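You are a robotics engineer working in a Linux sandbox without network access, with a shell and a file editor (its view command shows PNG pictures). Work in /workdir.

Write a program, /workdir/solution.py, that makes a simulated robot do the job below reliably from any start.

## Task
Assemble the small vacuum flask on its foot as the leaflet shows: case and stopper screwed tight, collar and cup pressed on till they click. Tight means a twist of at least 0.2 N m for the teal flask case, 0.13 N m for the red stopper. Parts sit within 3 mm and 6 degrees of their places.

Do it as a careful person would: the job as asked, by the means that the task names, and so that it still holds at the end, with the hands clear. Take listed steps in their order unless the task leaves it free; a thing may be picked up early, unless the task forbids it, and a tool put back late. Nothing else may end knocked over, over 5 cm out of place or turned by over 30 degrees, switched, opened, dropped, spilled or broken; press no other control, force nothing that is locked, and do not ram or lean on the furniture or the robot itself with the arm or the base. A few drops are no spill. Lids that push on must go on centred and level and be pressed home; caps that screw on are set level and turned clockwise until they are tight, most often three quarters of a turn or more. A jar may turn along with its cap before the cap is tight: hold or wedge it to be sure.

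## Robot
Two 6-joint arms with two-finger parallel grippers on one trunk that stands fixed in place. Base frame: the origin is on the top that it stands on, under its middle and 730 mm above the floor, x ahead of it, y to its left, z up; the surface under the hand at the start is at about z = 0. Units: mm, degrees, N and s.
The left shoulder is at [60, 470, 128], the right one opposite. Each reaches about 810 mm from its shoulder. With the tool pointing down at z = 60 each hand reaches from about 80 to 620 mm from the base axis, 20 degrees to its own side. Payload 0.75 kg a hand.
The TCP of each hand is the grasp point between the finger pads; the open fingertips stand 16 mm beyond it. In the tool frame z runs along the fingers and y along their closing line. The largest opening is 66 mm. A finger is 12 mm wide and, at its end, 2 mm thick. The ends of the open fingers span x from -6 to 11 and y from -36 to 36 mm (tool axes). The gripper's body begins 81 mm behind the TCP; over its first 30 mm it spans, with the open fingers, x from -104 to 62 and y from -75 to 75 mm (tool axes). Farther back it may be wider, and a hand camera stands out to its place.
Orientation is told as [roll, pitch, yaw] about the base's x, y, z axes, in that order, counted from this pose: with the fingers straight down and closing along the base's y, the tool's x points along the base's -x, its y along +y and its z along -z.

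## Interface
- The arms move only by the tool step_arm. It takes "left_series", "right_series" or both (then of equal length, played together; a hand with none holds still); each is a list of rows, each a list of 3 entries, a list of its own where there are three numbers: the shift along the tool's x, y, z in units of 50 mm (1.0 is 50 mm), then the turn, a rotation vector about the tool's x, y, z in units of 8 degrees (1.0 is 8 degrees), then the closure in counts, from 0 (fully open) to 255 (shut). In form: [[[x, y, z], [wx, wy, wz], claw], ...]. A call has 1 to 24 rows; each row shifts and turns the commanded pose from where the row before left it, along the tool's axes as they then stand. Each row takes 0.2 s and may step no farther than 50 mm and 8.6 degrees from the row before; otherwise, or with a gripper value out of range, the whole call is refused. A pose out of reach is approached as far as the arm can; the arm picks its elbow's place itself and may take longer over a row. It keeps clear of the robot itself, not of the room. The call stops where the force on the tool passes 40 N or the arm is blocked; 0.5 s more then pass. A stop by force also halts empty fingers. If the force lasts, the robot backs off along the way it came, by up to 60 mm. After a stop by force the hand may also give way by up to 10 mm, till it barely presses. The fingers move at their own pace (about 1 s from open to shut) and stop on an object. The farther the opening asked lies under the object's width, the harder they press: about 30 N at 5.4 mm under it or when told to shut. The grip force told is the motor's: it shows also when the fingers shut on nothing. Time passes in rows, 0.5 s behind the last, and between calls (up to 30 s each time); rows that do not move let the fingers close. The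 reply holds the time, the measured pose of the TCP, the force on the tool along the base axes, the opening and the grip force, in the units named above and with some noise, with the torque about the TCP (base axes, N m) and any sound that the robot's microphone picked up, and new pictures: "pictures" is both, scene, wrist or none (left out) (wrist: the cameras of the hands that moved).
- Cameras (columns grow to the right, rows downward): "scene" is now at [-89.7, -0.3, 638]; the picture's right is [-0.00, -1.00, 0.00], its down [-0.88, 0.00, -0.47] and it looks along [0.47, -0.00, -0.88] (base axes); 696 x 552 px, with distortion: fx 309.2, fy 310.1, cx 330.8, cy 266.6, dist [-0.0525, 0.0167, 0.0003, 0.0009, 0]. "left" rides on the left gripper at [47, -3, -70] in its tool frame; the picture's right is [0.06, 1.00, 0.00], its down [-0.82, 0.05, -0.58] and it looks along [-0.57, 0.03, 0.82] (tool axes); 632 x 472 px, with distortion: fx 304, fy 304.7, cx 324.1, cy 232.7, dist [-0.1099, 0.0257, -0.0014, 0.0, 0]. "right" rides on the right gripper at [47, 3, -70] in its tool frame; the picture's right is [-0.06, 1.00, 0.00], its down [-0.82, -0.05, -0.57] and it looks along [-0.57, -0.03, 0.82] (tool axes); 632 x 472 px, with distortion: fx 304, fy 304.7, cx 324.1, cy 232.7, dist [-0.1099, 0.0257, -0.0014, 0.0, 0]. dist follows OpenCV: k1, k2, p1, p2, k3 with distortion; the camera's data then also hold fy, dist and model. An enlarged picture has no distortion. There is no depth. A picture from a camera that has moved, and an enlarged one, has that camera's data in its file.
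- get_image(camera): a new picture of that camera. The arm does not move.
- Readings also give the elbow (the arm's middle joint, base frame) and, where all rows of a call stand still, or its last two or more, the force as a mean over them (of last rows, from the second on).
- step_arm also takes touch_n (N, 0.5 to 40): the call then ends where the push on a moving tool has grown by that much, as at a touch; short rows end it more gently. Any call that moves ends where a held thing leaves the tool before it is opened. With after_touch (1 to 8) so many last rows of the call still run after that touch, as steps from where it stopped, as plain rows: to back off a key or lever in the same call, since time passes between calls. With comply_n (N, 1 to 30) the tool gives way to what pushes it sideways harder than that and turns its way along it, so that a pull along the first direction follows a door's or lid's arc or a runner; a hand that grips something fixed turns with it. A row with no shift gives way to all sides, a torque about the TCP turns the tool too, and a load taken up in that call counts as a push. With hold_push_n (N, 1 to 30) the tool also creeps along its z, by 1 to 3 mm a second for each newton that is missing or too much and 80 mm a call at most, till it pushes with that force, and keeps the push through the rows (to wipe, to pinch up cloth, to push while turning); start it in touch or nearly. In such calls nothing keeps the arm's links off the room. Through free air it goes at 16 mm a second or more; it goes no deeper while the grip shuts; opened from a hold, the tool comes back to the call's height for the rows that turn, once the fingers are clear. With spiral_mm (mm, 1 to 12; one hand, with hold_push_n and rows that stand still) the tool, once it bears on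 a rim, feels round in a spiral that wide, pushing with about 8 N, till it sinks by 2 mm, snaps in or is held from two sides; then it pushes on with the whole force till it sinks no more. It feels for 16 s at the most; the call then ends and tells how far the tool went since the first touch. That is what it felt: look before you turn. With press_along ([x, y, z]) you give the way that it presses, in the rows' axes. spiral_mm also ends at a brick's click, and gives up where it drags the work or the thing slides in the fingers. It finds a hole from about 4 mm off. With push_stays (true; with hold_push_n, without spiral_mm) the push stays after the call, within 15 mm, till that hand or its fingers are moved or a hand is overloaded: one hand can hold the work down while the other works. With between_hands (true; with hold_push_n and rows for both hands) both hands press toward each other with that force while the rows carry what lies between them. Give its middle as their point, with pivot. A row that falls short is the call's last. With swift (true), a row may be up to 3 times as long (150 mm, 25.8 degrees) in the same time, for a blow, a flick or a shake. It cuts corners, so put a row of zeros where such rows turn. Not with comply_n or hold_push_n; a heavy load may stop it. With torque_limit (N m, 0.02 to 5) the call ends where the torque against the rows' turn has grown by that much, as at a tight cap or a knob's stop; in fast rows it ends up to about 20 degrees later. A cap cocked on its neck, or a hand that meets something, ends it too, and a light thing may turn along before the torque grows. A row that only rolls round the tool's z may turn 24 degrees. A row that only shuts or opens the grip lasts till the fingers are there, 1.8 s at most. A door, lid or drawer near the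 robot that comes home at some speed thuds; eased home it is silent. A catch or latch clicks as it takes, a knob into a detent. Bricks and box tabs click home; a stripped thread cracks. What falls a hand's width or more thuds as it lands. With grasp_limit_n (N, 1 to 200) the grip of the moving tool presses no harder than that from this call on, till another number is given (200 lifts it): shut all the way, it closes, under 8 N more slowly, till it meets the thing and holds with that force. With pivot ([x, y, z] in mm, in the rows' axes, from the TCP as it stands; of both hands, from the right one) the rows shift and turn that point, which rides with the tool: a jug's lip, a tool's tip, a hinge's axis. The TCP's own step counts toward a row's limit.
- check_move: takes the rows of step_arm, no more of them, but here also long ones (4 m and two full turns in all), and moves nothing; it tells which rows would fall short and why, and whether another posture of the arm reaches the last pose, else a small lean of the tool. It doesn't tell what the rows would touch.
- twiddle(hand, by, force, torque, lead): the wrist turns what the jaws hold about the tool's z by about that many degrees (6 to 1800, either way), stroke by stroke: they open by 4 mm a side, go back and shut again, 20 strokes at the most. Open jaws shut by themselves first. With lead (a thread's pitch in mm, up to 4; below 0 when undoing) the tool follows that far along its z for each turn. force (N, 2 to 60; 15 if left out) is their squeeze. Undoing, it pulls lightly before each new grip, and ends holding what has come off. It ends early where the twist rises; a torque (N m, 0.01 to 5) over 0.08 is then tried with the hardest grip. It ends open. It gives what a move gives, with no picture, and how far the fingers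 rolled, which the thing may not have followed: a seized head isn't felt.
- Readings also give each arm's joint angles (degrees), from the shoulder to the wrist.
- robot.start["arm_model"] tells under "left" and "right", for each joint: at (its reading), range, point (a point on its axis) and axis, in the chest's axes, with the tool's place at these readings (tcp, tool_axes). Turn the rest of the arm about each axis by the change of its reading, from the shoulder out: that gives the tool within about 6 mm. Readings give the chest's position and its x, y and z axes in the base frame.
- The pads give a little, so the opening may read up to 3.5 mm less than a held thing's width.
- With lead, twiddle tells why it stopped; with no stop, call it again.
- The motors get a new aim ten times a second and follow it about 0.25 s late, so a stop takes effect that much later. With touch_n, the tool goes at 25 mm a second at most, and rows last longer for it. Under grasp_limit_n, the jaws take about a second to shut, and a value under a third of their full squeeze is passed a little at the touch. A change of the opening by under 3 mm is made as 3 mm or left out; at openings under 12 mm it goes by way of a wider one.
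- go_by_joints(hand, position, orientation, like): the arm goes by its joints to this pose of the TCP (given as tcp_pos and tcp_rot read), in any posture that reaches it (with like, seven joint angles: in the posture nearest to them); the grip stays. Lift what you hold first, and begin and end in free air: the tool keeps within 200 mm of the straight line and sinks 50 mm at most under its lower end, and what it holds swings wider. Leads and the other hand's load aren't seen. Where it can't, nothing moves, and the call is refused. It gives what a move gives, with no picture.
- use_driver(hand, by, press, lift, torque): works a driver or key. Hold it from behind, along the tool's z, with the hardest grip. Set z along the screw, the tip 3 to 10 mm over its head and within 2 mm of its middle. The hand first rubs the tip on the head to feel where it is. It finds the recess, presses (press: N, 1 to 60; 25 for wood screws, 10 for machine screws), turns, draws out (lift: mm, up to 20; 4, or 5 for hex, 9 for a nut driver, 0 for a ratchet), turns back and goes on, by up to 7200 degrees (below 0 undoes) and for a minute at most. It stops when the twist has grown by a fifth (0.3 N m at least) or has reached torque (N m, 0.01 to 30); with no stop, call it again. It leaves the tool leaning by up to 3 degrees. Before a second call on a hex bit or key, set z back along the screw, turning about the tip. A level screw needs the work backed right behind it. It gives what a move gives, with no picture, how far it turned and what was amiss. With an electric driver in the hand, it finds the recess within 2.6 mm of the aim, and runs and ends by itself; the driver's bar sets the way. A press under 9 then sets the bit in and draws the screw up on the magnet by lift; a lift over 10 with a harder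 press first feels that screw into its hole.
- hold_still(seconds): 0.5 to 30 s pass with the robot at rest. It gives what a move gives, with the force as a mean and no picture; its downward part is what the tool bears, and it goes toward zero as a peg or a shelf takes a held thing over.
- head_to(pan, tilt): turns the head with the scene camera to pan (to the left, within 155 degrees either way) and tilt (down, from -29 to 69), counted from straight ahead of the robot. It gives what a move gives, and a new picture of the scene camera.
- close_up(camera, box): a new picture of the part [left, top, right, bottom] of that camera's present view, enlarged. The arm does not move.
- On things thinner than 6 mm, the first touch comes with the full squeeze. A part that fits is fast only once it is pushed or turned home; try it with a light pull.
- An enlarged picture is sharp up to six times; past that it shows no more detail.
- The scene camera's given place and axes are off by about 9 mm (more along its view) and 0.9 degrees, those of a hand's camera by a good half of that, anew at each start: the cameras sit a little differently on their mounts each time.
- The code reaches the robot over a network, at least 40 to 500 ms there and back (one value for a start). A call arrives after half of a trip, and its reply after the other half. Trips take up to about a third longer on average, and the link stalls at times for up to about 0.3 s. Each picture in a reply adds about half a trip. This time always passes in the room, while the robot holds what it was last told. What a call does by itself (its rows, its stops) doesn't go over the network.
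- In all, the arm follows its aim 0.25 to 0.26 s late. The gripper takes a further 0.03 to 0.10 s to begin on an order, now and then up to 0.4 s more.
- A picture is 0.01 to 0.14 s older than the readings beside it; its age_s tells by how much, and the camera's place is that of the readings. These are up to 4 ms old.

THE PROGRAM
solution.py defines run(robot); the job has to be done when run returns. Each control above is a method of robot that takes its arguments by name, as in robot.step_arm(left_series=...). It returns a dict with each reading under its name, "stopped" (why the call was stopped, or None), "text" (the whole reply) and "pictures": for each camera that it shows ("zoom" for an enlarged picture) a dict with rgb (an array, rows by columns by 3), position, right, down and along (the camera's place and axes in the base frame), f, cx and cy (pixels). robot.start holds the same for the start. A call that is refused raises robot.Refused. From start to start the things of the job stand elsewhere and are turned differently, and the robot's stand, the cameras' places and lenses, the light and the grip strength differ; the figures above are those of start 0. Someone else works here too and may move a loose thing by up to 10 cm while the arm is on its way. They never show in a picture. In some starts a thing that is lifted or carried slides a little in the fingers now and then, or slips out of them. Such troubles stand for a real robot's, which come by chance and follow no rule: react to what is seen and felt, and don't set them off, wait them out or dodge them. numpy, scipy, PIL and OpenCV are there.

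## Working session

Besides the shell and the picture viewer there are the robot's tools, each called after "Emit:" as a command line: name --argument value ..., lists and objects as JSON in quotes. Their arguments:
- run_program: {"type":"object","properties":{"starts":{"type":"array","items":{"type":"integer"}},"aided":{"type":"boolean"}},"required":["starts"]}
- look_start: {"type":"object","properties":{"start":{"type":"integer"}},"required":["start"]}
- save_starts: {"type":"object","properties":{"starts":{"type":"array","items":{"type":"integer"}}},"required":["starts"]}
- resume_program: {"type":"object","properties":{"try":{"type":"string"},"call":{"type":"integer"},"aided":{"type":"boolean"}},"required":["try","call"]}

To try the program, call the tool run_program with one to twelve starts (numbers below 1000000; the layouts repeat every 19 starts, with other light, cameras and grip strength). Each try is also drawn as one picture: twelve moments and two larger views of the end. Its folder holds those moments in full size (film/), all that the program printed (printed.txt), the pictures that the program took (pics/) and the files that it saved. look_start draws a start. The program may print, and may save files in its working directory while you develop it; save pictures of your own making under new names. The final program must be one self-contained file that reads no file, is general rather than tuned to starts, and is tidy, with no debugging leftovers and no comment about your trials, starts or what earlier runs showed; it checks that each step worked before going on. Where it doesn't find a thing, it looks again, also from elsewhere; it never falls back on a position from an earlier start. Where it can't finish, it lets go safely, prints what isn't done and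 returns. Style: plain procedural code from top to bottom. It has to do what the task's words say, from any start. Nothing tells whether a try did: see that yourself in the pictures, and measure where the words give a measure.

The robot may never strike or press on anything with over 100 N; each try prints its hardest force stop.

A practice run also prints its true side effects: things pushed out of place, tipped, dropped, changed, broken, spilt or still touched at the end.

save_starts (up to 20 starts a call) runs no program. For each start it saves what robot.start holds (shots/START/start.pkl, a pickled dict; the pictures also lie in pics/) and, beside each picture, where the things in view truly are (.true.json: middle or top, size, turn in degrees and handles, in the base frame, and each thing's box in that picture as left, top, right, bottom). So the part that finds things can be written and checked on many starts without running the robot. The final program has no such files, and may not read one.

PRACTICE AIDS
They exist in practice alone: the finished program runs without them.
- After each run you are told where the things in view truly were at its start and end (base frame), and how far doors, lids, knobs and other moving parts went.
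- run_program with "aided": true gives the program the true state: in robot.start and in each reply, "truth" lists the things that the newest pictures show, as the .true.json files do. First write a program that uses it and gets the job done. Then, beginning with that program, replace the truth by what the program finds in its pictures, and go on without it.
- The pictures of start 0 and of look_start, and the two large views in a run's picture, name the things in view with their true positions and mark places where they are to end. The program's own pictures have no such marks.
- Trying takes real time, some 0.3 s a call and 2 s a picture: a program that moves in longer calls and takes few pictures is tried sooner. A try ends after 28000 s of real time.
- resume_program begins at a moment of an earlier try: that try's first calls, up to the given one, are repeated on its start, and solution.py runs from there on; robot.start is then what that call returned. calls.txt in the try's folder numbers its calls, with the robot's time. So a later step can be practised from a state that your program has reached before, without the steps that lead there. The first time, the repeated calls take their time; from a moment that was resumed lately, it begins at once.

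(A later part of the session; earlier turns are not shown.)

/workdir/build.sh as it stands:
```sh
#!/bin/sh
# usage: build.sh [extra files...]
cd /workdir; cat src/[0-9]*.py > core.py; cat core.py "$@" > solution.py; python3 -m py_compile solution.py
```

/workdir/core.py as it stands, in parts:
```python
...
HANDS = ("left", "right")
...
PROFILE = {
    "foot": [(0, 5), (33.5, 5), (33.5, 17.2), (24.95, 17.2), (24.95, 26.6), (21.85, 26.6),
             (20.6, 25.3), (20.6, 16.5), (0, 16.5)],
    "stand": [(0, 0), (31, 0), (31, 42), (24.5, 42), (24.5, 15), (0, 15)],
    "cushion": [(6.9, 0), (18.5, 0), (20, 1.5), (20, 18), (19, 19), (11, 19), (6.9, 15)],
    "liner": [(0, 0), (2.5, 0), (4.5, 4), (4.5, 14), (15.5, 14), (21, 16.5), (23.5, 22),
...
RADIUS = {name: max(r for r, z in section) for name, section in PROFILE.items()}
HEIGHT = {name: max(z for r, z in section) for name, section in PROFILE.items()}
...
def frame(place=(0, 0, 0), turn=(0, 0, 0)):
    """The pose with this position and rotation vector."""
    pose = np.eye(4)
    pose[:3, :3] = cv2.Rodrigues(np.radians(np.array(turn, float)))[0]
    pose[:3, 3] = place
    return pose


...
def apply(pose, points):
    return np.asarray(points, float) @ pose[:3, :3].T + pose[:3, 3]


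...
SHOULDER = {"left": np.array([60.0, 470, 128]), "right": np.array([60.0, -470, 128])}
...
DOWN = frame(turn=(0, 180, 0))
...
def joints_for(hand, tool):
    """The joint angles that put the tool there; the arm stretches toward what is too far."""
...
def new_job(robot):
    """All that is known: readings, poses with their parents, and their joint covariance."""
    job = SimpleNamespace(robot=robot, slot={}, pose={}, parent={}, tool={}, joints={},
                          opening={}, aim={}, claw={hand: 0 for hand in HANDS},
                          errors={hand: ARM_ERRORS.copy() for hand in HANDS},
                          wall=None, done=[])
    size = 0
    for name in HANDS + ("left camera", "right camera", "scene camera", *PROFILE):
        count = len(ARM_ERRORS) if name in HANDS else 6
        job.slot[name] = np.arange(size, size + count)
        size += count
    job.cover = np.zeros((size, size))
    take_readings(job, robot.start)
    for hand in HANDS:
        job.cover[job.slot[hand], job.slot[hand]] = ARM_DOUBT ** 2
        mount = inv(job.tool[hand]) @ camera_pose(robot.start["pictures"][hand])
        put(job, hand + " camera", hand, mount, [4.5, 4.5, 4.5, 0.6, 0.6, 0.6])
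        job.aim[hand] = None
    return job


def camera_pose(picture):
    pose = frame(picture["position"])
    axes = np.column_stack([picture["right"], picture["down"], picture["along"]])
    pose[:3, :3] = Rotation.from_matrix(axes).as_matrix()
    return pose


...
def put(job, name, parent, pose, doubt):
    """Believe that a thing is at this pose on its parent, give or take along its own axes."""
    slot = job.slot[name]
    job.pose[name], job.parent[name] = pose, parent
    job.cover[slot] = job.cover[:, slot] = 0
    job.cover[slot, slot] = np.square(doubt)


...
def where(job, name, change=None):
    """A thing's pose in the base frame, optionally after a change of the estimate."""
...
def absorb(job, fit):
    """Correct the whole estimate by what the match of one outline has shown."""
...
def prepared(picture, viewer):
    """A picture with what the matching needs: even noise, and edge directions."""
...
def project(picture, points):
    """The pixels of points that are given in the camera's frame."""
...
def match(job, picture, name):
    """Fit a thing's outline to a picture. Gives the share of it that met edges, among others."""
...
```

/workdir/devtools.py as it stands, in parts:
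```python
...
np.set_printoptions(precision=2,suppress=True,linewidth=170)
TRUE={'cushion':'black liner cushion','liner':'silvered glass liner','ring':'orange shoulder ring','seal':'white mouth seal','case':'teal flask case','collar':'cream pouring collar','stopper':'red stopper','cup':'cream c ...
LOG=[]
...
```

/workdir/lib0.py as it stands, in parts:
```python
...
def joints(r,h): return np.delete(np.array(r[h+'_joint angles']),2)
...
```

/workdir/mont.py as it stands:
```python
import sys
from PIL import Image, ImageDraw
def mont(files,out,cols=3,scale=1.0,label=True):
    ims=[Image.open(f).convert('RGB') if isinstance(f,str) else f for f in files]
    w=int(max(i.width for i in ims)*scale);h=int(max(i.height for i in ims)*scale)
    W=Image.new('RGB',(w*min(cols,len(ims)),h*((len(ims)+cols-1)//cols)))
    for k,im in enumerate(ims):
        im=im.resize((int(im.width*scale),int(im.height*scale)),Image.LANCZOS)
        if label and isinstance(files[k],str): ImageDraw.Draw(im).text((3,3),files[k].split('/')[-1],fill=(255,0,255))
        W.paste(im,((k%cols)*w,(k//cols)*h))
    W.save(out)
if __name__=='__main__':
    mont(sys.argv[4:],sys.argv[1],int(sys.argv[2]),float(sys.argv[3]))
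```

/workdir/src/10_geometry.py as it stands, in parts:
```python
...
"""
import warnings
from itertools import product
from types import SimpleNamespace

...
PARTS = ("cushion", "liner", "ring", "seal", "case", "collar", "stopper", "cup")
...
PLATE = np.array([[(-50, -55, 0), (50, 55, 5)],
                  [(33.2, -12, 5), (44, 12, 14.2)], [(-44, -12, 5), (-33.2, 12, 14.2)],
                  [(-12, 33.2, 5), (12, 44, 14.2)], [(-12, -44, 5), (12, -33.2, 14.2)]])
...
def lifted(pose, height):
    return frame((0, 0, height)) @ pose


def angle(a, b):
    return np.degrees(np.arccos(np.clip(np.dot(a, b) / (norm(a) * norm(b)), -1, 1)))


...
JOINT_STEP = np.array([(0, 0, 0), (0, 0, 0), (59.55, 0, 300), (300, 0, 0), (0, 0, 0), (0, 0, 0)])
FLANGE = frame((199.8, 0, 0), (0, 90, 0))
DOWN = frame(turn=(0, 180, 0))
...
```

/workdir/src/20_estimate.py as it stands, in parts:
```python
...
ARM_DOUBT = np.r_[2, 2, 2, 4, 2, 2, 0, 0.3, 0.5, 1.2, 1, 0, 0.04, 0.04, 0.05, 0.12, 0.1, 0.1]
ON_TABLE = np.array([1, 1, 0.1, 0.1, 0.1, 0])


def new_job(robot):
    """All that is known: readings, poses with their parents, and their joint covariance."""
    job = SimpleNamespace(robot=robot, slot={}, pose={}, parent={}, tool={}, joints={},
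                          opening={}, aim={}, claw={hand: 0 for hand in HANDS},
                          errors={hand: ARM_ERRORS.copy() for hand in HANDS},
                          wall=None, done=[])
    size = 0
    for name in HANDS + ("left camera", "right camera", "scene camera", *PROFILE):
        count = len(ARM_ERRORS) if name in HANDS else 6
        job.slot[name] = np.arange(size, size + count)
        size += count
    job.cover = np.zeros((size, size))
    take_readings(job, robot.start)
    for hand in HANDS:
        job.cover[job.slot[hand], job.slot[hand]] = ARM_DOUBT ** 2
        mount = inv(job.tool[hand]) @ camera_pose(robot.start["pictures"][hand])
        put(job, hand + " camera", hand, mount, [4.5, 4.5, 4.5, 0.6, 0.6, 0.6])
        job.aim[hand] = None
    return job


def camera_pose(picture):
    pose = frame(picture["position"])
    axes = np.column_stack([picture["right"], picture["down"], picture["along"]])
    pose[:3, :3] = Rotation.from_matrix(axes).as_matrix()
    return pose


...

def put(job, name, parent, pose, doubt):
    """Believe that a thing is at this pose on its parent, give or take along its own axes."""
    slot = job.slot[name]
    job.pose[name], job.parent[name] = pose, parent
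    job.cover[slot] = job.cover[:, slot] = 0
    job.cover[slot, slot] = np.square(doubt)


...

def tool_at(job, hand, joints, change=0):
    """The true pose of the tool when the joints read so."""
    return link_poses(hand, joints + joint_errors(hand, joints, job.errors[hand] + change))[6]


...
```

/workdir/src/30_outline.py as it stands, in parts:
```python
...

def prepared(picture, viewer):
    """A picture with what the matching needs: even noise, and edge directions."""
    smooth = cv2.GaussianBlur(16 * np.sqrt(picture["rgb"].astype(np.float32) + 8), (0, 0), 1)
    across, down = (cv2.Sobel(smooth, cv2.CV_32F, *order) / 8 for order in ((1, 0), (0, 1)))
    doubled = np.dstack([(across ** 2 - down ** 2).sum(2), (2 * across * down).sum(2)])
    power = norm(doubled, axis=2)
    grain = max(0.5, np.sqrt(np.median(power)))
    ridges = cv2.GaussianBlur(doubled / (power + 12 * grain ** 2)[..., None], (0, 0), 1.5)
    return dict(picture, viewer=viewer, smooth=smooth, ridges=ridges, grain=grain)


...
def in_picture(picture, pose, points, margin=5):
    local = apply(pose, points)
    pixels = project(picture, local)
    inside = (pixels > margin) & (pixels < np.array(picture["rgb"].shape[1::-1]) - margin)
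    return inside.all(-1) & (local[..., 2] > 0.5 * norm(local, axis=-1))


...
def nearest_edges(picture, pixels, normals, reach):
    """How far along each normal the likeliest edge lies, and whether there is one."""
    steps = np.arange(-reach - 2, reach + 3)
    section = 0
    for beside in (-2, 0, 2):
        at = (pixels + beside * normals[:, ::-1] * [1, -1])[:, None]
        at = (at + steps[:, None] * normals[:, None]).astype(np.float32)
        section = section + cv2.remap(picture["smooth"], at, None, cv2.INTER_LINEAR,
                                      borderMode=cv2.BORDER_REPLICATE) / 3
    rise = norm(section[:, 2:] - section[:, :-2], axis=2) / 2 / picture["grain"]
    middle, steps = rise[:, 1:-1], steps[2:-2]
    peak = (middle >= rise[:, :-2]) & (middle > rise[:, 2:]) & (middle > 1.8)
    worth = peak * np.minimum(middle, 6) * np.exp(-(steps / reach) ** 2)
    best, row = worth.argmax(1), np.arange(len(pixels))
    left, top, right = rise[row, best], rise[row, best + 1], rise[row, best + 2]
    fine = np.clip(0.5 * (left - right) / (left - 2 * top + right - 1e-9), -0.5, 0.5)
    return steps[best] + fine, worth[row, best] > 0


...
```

View /tmp/a.png

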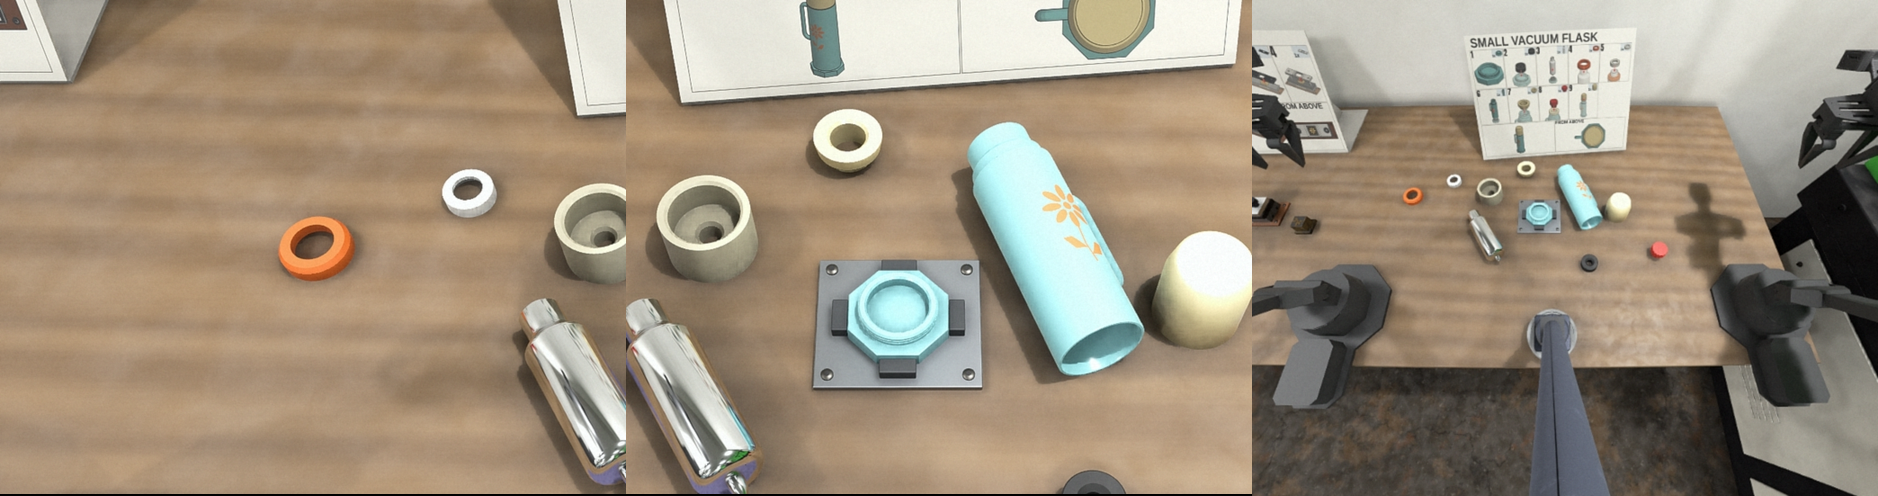

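```bash
cd /workdir; cat > /tmp/sc.py <<'E'
import sys,glob,pickle; sys.path.insert(0,'/workdir')
from core import *
from mont import mont
from PIL import Image
np.set_printoptions(precision=2,suppress=True,linewidth=170)
TRUE={'cushion':'black liner cushion','liner':'silvered glass liner','ring':'orange shoulder ring','seal':'white mouth seal','case':'teal flask case','collar':'cream pouring collar','stopper':'red stopper','cup':'cream cup','foot':'flask foot'}
def true_pose(n,t):
    c=np.array(t['centre'],float)
    if t['tilt']==0: return frame((c[0],c[1],0))
    R=frame(turn=(0,0,t['yaw']))@frame(turn=(90,0,0));c[2]=RADIUS[n]
    if n=='case': c+=10*R[:3,0]
    return frame(c)@R@frame((0,0,-HEIGHT[n]/2))
def mosaic(pics,f=800):
    c=[(np.array([[0,0],p['rgb'].shape[1::-1]])-[p['cx'],p['cy']])/p['f'] for p in pics]
    lo=np.min(c,(0,1));hi=np.max(c,(0,1));size=((hi-lo)*f).astype(int);rgb=np.zeros((size[1],size[0],3),np.uint8)
    for p in pics:
        k=f/p['f'];M=np.array([[k,0,-lo[0]*f-k*p['cx']],[0,k,-lo[1]*f-k*p['cy']]])
        cv2.warpAffine(p['rgb'],M,size,rgb,borderMode=cv2.BORDER_TRANSPARENT)
    return dict(rgb=rgb,f=f,cx=-lo[0]*f,cy=-lo[1]*f)
def load(s):
    d=glob.glob(f'/workdir/runs/01[01]_start{s}')[0];pics,tr=pickle.load(open(d+'/scene.pkl','rb'))
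    T={n:true_pose(n,t) for n in TRUE for t in tr if t['name']==TRUE[n]}
    st=pickle.load(open(f'/workdir/shots/{s-19}/start.pkl','rb'))
    import json
    for t in json.load(open(f'/workdir/shots/{s-19}/pics/000_scene.true.json'))['things']:
        if t['name']=='flask foot': T['foot']=frame((t['centre'][0],t['centre'][1],0))
    job=new_job(SimpleNamespace(start=st))
    for h in HANDS: job.joints[h]=joints_for(h,frame((250,SHOULDER[h][1],280))@DOWN)
    put(job,'scene camera',None,camera_pose(pics[0]),[7,7,10,1,1,1])
    return job,pics,T
if __name__=='__main__':
    C={};out=[]
    for s in range(19,38):
        job,pics,T=load(s);pic=prepared(mosaic(pics[1:]),'scene camera')
        if 'foot' not in T: print('nofoot',s);continue
        for n in T: put(job,n,None,T[n],[.3,.3,.3,.2,.2,.2])
        put(job,'stand',None,frame((70,130,0))@T['foot'],[10,10,.1,.1,.1,.1])
        r={}
        for n in('foot','ring','cup','stopper','seal','cushion','collar','case','liner','stand'):
            f=match(job,pic,n);r[n]=round(float(f.share),2)
            if f.share>.5 and f.surprise<6: absorb(job,f)
        print(s,list(r.values()),(where(job,'stand')-T['foot'])[:2,3],round(pic['grain'],2))
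        L=np.log(cv2.GaussianBlur(pic['rgb'],(0,0),1).astype(np.float32)+6);F=np.dstack([L[...,0]-L[...,1],L[...,2]-L[...,1],L[...,1]])
        tab=np.median(F[pic['rgb'].sum(2)>0],0);C.setdefault('table',[]).append([tab]*3)
        for n in job.pose:
            if n not in PROFILE: continue
            sec=np.array(PROFILE[n],float);r0={'foot':10,'stand':27.5,'cushion':15,'ring':20,'seal':15,'collar':19,'stopper':10,'cup':18,'case':20,'liner':12}[n]
            a=np.random.rand(300)*6.3;z=np.random.rand(300)*120+20 if HEIGHT[n]>100 else HEIGHT[n]-1-np.random.rand(300)*{'cup':50,'stand':30}.get(n,2)
            px=project(pic,apply(inv(where(job,'scene camera'))@where(job,n),np.c_[r0*np.cos(a),r0*np.sin(a),z+0*a])).round().astype(int)
            px=np.clip(px,0,np.array(F.shape[1::-1])-1)
            C.setdefault(n,[]).append(np.percentile(F[px[:,1],px[:,0]]-tab,[10,50,90],axis=0))
        out.append(Image.fromarray(pic['rgb']))
    for n,v in C.items(): v=np.array(v);print(n,'p10',v[:,0].min(0),'med',v[:,1].min(0),v[:,1].mean(0),v[:,1].max(0),'p90',v[:,2].max(0))
    mont([out[i] for i in(2,5,8,9,12,14)],'/tmp/a.png',3,.5)
E
python3 /tmp/sc.py
```

```text
19 [0.83, 0.86, 0.69, 0.87, 0.73, 0.77, 0.74, 0.96, 0.68, 0.71] [ 61.5  128.75] 1.1
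20 [0.82, 0.89, 0.83, 0.86, 0.79, 0.78, 0.66, 0.94, 0.73, 0.62] [ 62.15 129.72] 1.03
21 [0.84, 0.93, 0.73, 0.91, 0.76, 0.78, 0.74, 0.78, 0.72, 0.7] [ 62.31 129.14] 0.97
22 [0.82, 0.91, 0.78, 0.87, 0.72, 0.81, 0.72, 0.64, 0.75, 0.65] [ 61.98 128.91] 1.06
23 [0.79, 0.85, 0.8, 0.89, 0.76, 0.78, 0.75, 0.91, 0.64, 0.65] [ 62.13 128.65] 0.88
24 [0.81, 0.87, 0.72, 0.81, 0.77, 0.79, 0.75, 0.74, 0.61, 0.66] [ 61.52 129.93] 1.02
25 [0.82, 0.89, 0.74, 0.96, 0.76, 0.81, 0.68, 0.79, 0.58, 0.7] [ 61.93 128.99] 1.03
26 [0.79, 0.96, 0.66, 0.83, 0.75, 0.79, 0.79, 0.8, 0.62, 0.68] [ 61.55 128.83] 1.0
27 [0.81, 0.9, 0.72, 0.86, 0.8, 0.82, 0.83, 0.95, 0.77, 0.74] [ 61.57 129.49] 0.82
28 [0.83, 0.89, 0.88, 0.79, 0.73, 0.79, 0.74, 0.76, 0.79, 0.62] [ 62.32 130.28] 1.16
29 [0.79, 0.88, 0.76, 0.83, 0.72, 0.8, 0.79, 0.95, 0.74, 0.66] [ 62.39 129.69] 0.94
30 [0.8, 0.87, 0.73, 0.92, 0.79, 0.8, 0.79, 0.85, 0.61, 0.63] [ 61.58 129.19] 0.9
31 [0.83, 0.93, 0.68, 0.83, 0.78, 0.83, 0.71, 0.94, 0.61, 0.62] [ 62.4  129.12] 1.19
32 [0.78, 0.9, 0.71, 0.91, 0.74, 0.8, 0.72, 0.75, 0.6, 0.65] [ 61.91 129.23] 0.91
33 [0.82, 0.89, 0.74, 0.9, 0.74, 0.85, 0.69, 0.8, 0.73, 0.72] [ 61.82 128.54] 0.94
34 [0.83, 0.9, 0.79, 0.96, 0.74, 0.82, 0.79, 0.8, 0.53, 0.68] [ 61.72 129.04] 0.87
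35 [0.81, 0.9, 0.83, 0.94, 0.78, 0.8, 0.76, 0.94, 0.67, 0.68] [ 62.11 128.49] 0.82
36 [0.82, 0.9, 0.71, 0.86, 0.78, 0.79, 0.8, 0.96, 0.8, 0.73] [ 61.51 129.51] 1.0
37 [0.8, 0.84, 0.72, 0.87, 0.74, 0.83, 0.73, 0.76, 0.56, 0.73] [ 61.62 128.71] 1.07
table p10 [ 0.11 -0.3   4.68] med [ 0.11 -0.3   4.68] [ 0.15 -0.22  4.86] [ 0.2  -0.16  5.04] p90 [ 0.2  -0.16  5.04]
cushion p10 [-0.17  0.15 -0.71] med [-0.16  0.16 -0.56] [-0.15  0.17 -0.43] [-0.14  0.19 -0.28] p90 [-0.13  0.2  -0.23]
liner p10 [-0.9  -0.65 -0.69] med [-0.18  0.1  -0.19] [-0.16  0.13  0.11] [-0.15  0.15  0.31] p90 [0.03 0.24 0.71]
ring p10 [ 0.24 -0.59 -0.18] med [ 0.26 -0.57 -0.16] [ 0.43 -0.46  0.07] [ 0.54 -0.25  0.22] p90 [ 0.55 -0.24  0.25]
seal p10 [-0.2   0.14  0.52] med [-0.2   0.15  0.52] [-0.16  0.2   0.67] [-0.12  0.26  0.83] p90 [-0.12  0.26  0.83]
case p10 [-0.5  -0.09  0.24] med [-0.48  0.16  0.5 ] [-0.42  0.2   0.59] [-0.28  0.25  0.74] p90 [0.05 0.26 0.77]
collar p10 [-0.2  -0.08  0.46] med [-0.2  -0.07  0.52] [-0.14  0.05  0.65] [-0.09  0.18  0.75] p90 [-0.08  0.19  0.78]
stopper p10 [ 0.26  0.02 -0.49] med [ 0.3   0.04 -0.43] [ 0.71  0.09 -0.21] [0.96 0.14 0.04] p90 [0.96 0.15 0.08]
cup p10 [-0.2  -0.11 -0.15] med [-0.19 -0.09  0.1 ] [-0.14  0.05  0.59] [-0.09  0.25  0.78] p90 [-0.06  0.25  0.78]
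foot p10 [-0.5   0.17  0.3 ] med [-0.49  0.18  0.37] [-0.47  0.2   0.54] [-0.42  0.24  0.62] p90 [-0.36  0.24  0.67]
stand p10 [-0.18 -0.04 -0.66] med [-0.12 -0.02 -0.15] [-0.11  0.02  0.03] [-0.1   0.03  0.16] p90 [-0.07  0.14  0.63]
```

View /tmp/a.png

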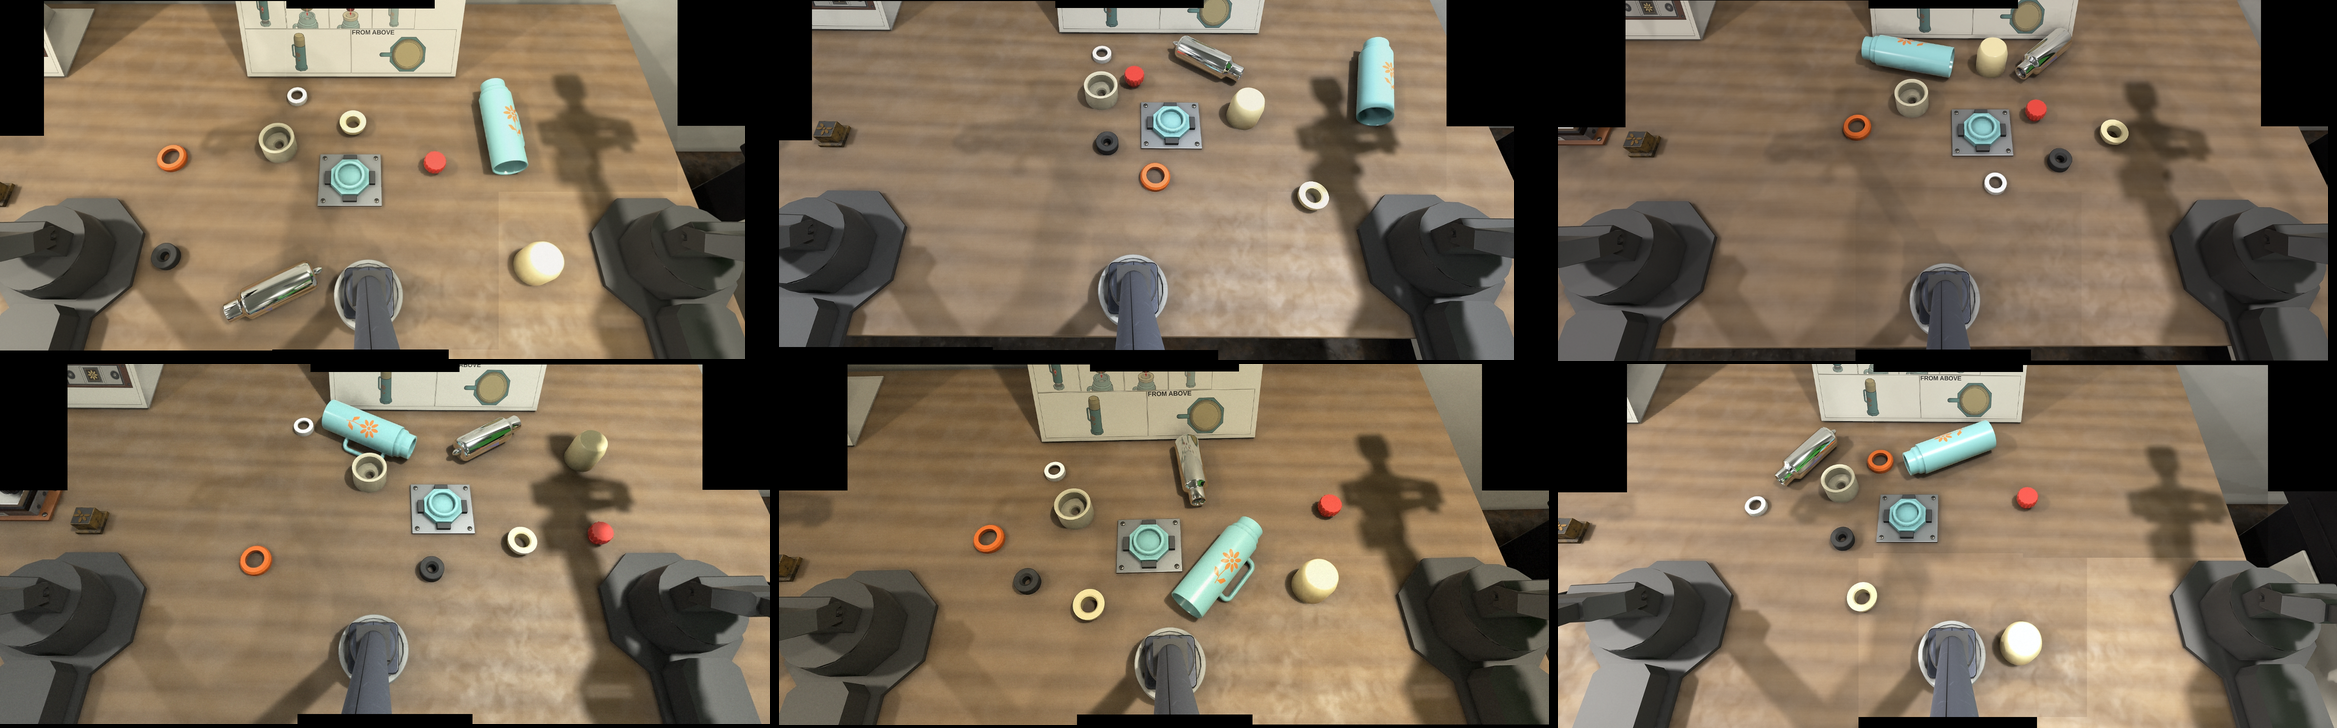

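```bash
cd /workdir; python3 - <<'E'
import re
p='src/20_estimate.py';s=open(p).read()
a=s.index('def put(');b=s.index('def tool_at')
s=s[:a]+'''def put(job, name, parent, pose, doubt, about=None):
    """Believe that a thing is at this pose on its parent, give or take the doubt."""
    job.pose[name], job.parent[name] = pose, parent
    job.cover[job.slot[name]] = job.cover[:, job.slot[name]] = 0
    loosen(job, name, doubt, about)


def loosen(job, name, doubt, about=None):
    """Allow for shifts and turns of this size along the thing's axes, or those of `about`."""
    between = np.eye(4) if about is None else inv(job.pose[name]) @ about
    turn, root = between[:3, :3], np.zeros((6, 6))
    root[:3, :3] = root[3:, 3:] = turn
    root[:3, 3:] = np.radians(np.cross(between[:3, 3], turn.T).T)
    job.cover[np.ix_(job.slot[name], job.slot[name])] += root * np.square(doubt) @ root.T


def middle(name, pose):
    return apply(pose, (0, 0, HEIGHT[name] / 2))


def put_on_table(job, name, pose, shift, turn):
    put(job, name, None, pose, [shift, shift, 0.1, 0.1, 0.1, turn], frame(middle(name, pose)))


'''+s[b:]
s=s.replace("ON_TABLE = np.array([1, 1, 0.1, 0.1, 0.1, 0])\n","").replace("wall=None","leaflet=None")
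open(p,'w').write(s)
p='src/30_outline.py';s=open(p).read()
s=s.replace('''    middle, steps = rise[:, 1:-1], steps[2:-2]
    peak = (middle >= rise[:, :-2]) & (middle > rise[:, 2:]) & (middle > 1.8)
    worth = peak * np.minimum(middle, 6)''','''    inner, steps = rise[:, 1:-1], steps[2:-2]
    peak = (inner >= rise[:, :-2]) & (inner > rise[:, 2:]) & (inner > 1.8)
    worth = peak * np.minimum(inner, 6)''')
open(p,'w').write(s)
E
cat > src/40_find.py <<'E'
# ---------------------------------------------------------------- finding things on the table

# Colours as ranges of log(red / green), log(blue / green) and log(green), less the table's.
COLOUR = {
    "case": [(-2, -0.25), (-1, 1), (-1, 2)],
    "foot": [(-2, -0.25), (-1, 1), (-1, 2)],
    "stand": [(-0.25, -0.05), (-0.2, 0.16), (-1.5, 1)],
    "cup": [(-0.27, -0.04), (-0.3, 0.35), (-0.7, 2)],
    "liner": [(-2, -0.06), (-1, 1), (-2, 2)],
    "collar": [(-0.27, -0.04), (-0.3, 0.3), (-0.3, 2)],
    "seal": [(-0.27, -0.05), (0.07, 0.4), (-0.2, 2)],
    "cushion": [(-0.3, -0.06), (0.05, 0.4), (-3, -0.05)],
    "ring": [(0.15, 3), (-3, -0.15), (-2, 2)],
    "stopper": [(0.2, 3), (-0.15, 1), (-2, 2)],
}
WORK_AREA = np.array([(-70, -560), (560, 560)])

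# The leaflet's sloping face, from the middle of its lower edge.
LEAFLET = np.array([(0, -210, 0), (0, 210, 0), (96, 210, 265), (96, -210, 265)])


def table_grid(spacing):
    (x0, y0), (x1, y1) = WORK_AREA
    return np.mgrid[x0:x1:spacing, y0:y1:spacing, 0:1].reshape(3, -1).T.astype(float)


def sample(job, picture, values, points):
    """A map's values where these points of the room lie in the picture, 0.4 outside it."""
    local = apply(inv(where(job, picture["viewer"])), points)
    pixels = project(picture, local).reshape(-1, 2).round().astype(int)
    kept = np.clip(pixels, 0, np.array(values.shape[1::-1]) - 1)
    found = values[kept[:, 1], kept[:, 0]].astype(np.float32)
    found[(kept != pixels).any(1)] = 0.4
    return found.reshape(points.shape[:-1] + values.shape[2:])


def tints(job, picture):
    """Each pixel's colour relative to the table's."""
    red, green, blue = np.log(cv2.GaussianBlur(picture["rgb"], (0, 0), 1) + np.float32(6)).T
    tint = np.array([red - green, blue - green, green]).T
    spots = table_grid(15)
    spots = spots[in_picture(picture, inv(where(job, picture["viewer"])), spots)]
    table = sample(job, picture, tint, spots)
    return tint - np.median(table[table[:, 0] >= np.median(table[:, 0])], axis=0)


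def solid_points(name):
    """Points spread through a round thing's material."""
    section = np.array(PROFILE[name], np.float32)
    step = max(2, HEIGHT[name] / 16)
    inside = [(r, z) for r in np.arange(1, RADIUS[name] * (0.8 if name == "liner" else 1), 1.5)
              for z in np.arange(step / 2, HEIGHT[name], step)
              if cv2.pointPolygonTest(section, (r, z), False) > 0]
    r, z = np.array(inside)[np.linspace(0, len(inside) - 1, 90).astype(int)].T
    turn = 2.4 * np.arange(len(r))
    return np.c_[r * np.cos(turn), r * np.sin(turn), z]


def hull_points(name):
    turn = np.linspace(0, 2 * np.pi, 16, endpoint=False)
    return np.array([(r * np.cos(t), r * np.sin(t), z) for r, z in PROFILE[name] for t in turn])


def blot(job, picture, mask, points):
    """Mark the convex area that these points of the room cover in the picture."""
    local = apply(inv(where(job, picture["viewer"])), points)
    local = local[local[:, 2] > 0.3 * norm(local, axis=1)]
    if len(local) > 2:
        cv2.fillConvexPoly(mask, cv2.convexHull(project(picture, local).astype(np.int32)), 1)


def find_leaflet(job, picture, tint):
    """The leaflet's lower edge is where the wood ends along a line of its length."""
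    pale = tint[..., 0] < -0.08
    along = np.linspace(-205, 205, 21)
    inside = np.array([(x, y, 0) for x in (4, 12) for y in along])
    outside = np.array([(-5, y, 0) for y in along] + [(5, y, 0) for y in (-230, -220, 220, 230)])
    places = np.mgrid[330:640:3, -300:300:10, 0:1].reshape(3, -1).T
    best = 0.4, None
    for turn in np.arange(-12, 13, 1.5):
        pose = frame(turn=(0, 0, turn))
        within, around = (sample(job, picture, pale, places[:, None] + apply(pose, points)).mean(1)
                          for points in (inside, outside))
        if (within - around).max() > best[0]:
            best = (within - around).max(), frame(places[(within - around).argmax()]) @ pose
    return best[1]


def resting_poses(name, fallen):
    """How a thing is laid out, or else each other way in which it can rest; centred on 0."""
    usual = 90 if name in ("liner", "case") else 0
    hull = cv2.convexHull(np.float32(PROFILE[name] + [(-r, z) for r, z in PROFILE[name]]))[:, 0]
    poses = []
    for start, end in zip(hull, np.roll(hull, -1, 0)):
        tilt = np.degrees(np.arctan2(end[1] - start[1], end[0] - start[0]))
        if tilt >= 0 and norm(end - start) > 12 and (abs(tilt - usual) > 1) == fallen:
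            pose = frame(turn=(0, tilt, 0)) @ frame((0, 0, -HEIGHT[name] / 2))
            poses.append(lifted(pose, -apply(pose, (start[0], 0, start[1]))[2]))
    return [np.eye(4)] if name == "foot" else poses


def likely_poses(job, picture, coloured, name, rest):
    """The few poses in which a thing best fills a patch of its colour."""
    inside = apply(rest, solid_points(name))
    hull = apply(rest, hull_points(name))
    ways = np.array([(np.cos(t), np.sin(t), 0) for t in np.arange(20) * np.pi / 10])
    high = hull[:, 2].max()
    outside = hull[(hull @ ways.T).argmax(0)] * [1, 1, 0] + ways * (high / 2 + 4) + [0, 0, high / 2]
    places = table_grid(4)
    near = inside[norm(inside[:, :2], axis=1).argsort()[:40:4]]
    places = places[sample(job, picture, coloured, places[:, None] + near).mean(1) > 0.45]
    scored = []
    for turn in [0] if abs(rest[2, 2]) > 0.99 else range(0, 360, 10):
        pose = frame(turn=(0, 0, turn))
        within, around = (sample(job, picture, coloured, places[:, None] + apply(pose, points)).mean(1)
                          for points in (inside, outside))
        score = within - 0.5 * around
        scored += [(score[i], frame(places[i]) @ pose @ rest) for i in score.argsort()[-60:]]
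    chosen = []
    for score, pose in sorted(scored, key=lambda entry: -entry[0]):
        if score > 0.4 and len(chosen) < 5 and not any(
                norm(middle(name, pose) - middle(name, other)) < 20
                and angle(pose[:3, 2], other[:3, 2]) < 25 for _, other in chosen):
            chosen.append((score, pose))
    return chosen


def find(job, picture, tint, taken, name, fallen):
    """Search a whole picture for a thing by colour and outline, and note where it is."""
    low, high = np.array(COLOUR[name]).T
    coloured = np.where(taken, np.float32(0.3), ((tint > low) & (tint < high)).all(-1))
    best = 0, None
    for rest in resting_poses(name, fallen):
        for score, pose in likely_poses(job, picture, coloured, name, rest):
            trial = imagined(job)
            put_on_table(trial, name, pose, 6, 1 if name == "foot" else 5)
            fit = match(trial, picture, name)
            if fit.share > LEAST_SHARE.get(name, 0.55) and fit.share + score > best[0]:
                absorb(trial, fit)
                best = fit.share + score, trial
    if best[1] is not None:
        vars(job).update(vars(best[1]))
    return best[1] is not None


def search(job, picture, names):
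    """Find these things in a picture, the large ones first. Gives those that were not found."""
    tint = tints(job, picture)
    taken = np.zeros(tint.shape[:2], np.uint8)
    if job.leaflet is None:
        job.leaflet = find_leaflet(job, picture, tint)
    if job.leaflet is not None:
        blot(job, picture, taken, apply(job.leaflet, LEAFLET))
    for start, end, radius in TRUNK:
        blot(job, picture, taken, np.array([
            np.add(point, (radius * np.cos(t), radius * np.sin(t), 0))
            for point in (start, end) for t in range(19)]))
    missing = []
    for name in sorted(COLOUR, key=lambda name: name in names):
        if name in names and not (find(job, picture, tint, taken, name, False)
                                  or name in PARTS and find(job, picture, tint, taken, name, True)):
            missing.append(name)
        elif name in job.pose:
            shape = hull_points(name)
            if name == "foot":
                shape = np.r_[shape, list(product(*PLATE[0].T))]
            blot(job, picture, taken, apply(where(job, name), shape))
    return missing


E
python3 - <<'E'
p='/workdir/src/20_estimate.py';s=open(p).read()
s=s.replace('''def camera_pose(''','''def imagined(job):
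    """A copy of what is known, to try something out on."""
    return SimpleNamespace(**{key: value if key in ("robot", "reply") else deepcopy(value)
                              for key, value in vars(job).items()})


def camera_pose(''')
open(p,'w').write(s)
p='/workdir/src/10_geometry.py';s=open(p).read()
s=s.replace("import warnings\n","import warnings\nfrom copy import deepcopy\n")
s=s.replace('''FLANGE =''','''# The camera's post with its socket, and the arms' sockets, as (one end, other end, radius).
TRUNK = [((0, 0, 0), (0, 0, 10), 60), ((0, 0, 10), (-100, 0, 560), 42),
         ((60, 470, 0), (60, 470, 15), 115), ((60, -470, 0), (60, -470, 15), 115),
         ((60, 470, 15), (60, 470, 150), 75), ((60, -470, 15), (60, -470, 150), 75)]
FLANGE =''')
open(p,'w').write(s)
p='/workdir/src/30_outline.py';s=open(p).read()
s=s.replace('''def prepared(''','''# The share of an outline that has to meet edges; the liner's mirror shows fewer of its own.
LEAST_SHARE = {"liner": 0.45}


def prepared(''')
open(p,'w').write(s)
E
./build.sh; cat > /tmp/t6.py <<'E'
import sys; sys.path.insert(0,'/tmp')
from sc import *
import time,core
print({n:[[round(angle(p[:3,2],(0,0,1))) for p in resting_poses(n,f)] for f in(False,True)] for n in PARTS})
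_m=core.match;rec=[]
def m2(job,pic,n):
    f=_m(job,pic,n);rec.append((n,f.share,middle(n,f.pose),f.pose[:3,2]));return f
core.match=m2
for s in range(19,38):
    job,pics,T=load(s);pic=prepared(mosaic(pics[1:],750),'scene camera');t=time.time();rec.clear()
    miss=search(job,pic,list(COLOUR));T['stand']=frame((62,129,0))@T['foot']
    d={n:middle(n,where(job,n))-middle(n,T[n]) for n in job.pose if n in T};m=np.median(list(d.values()),0)
    bad={n:(np.round(d[n]-m),round(angle(where(job,n)[:3,2],T[n][:3,2]))) for n in d if norm(d[n]-m)>8 or angle(where(job,n)[:3,2],T[n][:3,2])>3}
    wrong={}
    for n,sh,c,a in rec:
        if norm(c-middle(n,T[n])-m)>15 or angle(a,T[n][:3,2])>10: wrong[n]=max(wrong.get(n,0),round(float(sh),2))
    print(s,miss,bad,'leaf',job.leaflet[:2,3],round(np.degrees(job.leaflet[1,0])),len(rec),round(time.time()-t,1),{k:v for k,v in wrong.items() if v>.4})
E
python3 /tmp/t6.py
```

```text
{'cushion': [[0], [180, 90]], 'liner': [[90], [106, 180, 42]], 'ring': [[0], [180]], 'seal': [[0], [180]], 'case': [[90], [104, 180, 0]], 'collar': [[0], [180, 58]], 'stopper': [[0], [180, 63, 90]], 'cup': [[0], [108, 180, 90]]}
19 ['seal', 'ring'] {} leaf [477. -10.] 1 38 2.3 {'case': 0.96, 'liner': 0.5}
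20 ['cushion', 'stopper'] {} leaf [465. -30.] 0 43 2.4 {'case': 0.73, 'liner': 0.41, 'cushion': 0.53}
21 ['liner'] {} leaf [414.  20.] 0 50 3.4 {'case': 0.42}
22 ['liner'] {} leaf [507.   0.] 0 50 3.7 {'case': 0.55, 'seal': 0.43, 'cushion': 0.43}
23 ['case'] {} leaf [480.  80.] 0 42 3.0 {'case': 0.41, 'liner': 0.5}
24 [] {} leaf [534. -60.] 0 37 2.5 {'case': 0.51, 'liner': 0.65, 'collar': 0.41}
25 ['collar', 'cushion'] {} leaf [531.  50.] 0 54 3.1 {'case': 0.64, 'liner': 0.54}
26 [] {} leaf [519. -20.] 4 37 2.3 {'case': 0.46}
27 [] {'case': (array([ 3., -0.,  0.]), 4)} leaf [519. -50.] 0 35 2.1 {'case': 0.56, 'liner': 0.56}
28 ['cushion'] {} leaf [ 498. -100.] -1 47 2.6 {'case': 0.42, 'liner': 0.43, 'collar': 0.46}
29 ['seal', 'stopper'] {} leaf [ 450. -110.] 0 37 2.4 {'case': 0.46, 'liner': 0.46}
30 ['cup'] {} leaf [543.  30.] 1 51 3.0 {'case': 0.54, 'cup': 0.47, 'liner': 0.54, 'collar': 0.42}
31 ['collar'] {} leaf [417.  30.] 1 44 2.8 {'liner': 0.61}
32 [] {'liner': (array([  1., -13.,   0.]), 178), 'seal': (array([-9., -0., -0.]), 0)} leaf [528. -70.] -3 35 2.1 {'case': 0.67, 'liner': 0.62}
33 ['cup', 'collar'] {} leaf [468.  50.] -1 61 4.0 {'case': 0.81, 'liner': 0.6}
34 ['liner'] {} leaf [534.  20.] 0 49 3.9 {'case': 0.49, 'collar': 0.44}
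35 ['liner', 'cushion'] {} leaf [462. 110.] 0 59 5.1 {'case': 0.92}
36 ['cup', 'ring'] {'liner': (array([-1.,  2., -0.]), 4)} leaf [471. -20.] 0 50 2.9 {'case': 0.72, 'liner': 0.41}
37 ['collar'] {} leaf [549.  30.] 3 46 2.8 {'case': 0.76, 'liner': 0.5, 'collar': 0.41}
```

```bash
cd /workdir; ls runs/010_start21/film | head -20; python3 -c "
from PIL import Image
im=Image.open('runs/010_start21/film.png');print(im.size)"
```

```text
00_0s.png
01_0s.png
02_8s.png
03_8s.png
04_8s.png
05_8s.png
06_10s.png
07_10s.png
08_10s.png
09_10s.png
10_13s.png
11_13s.png
(1280, 1000)
```

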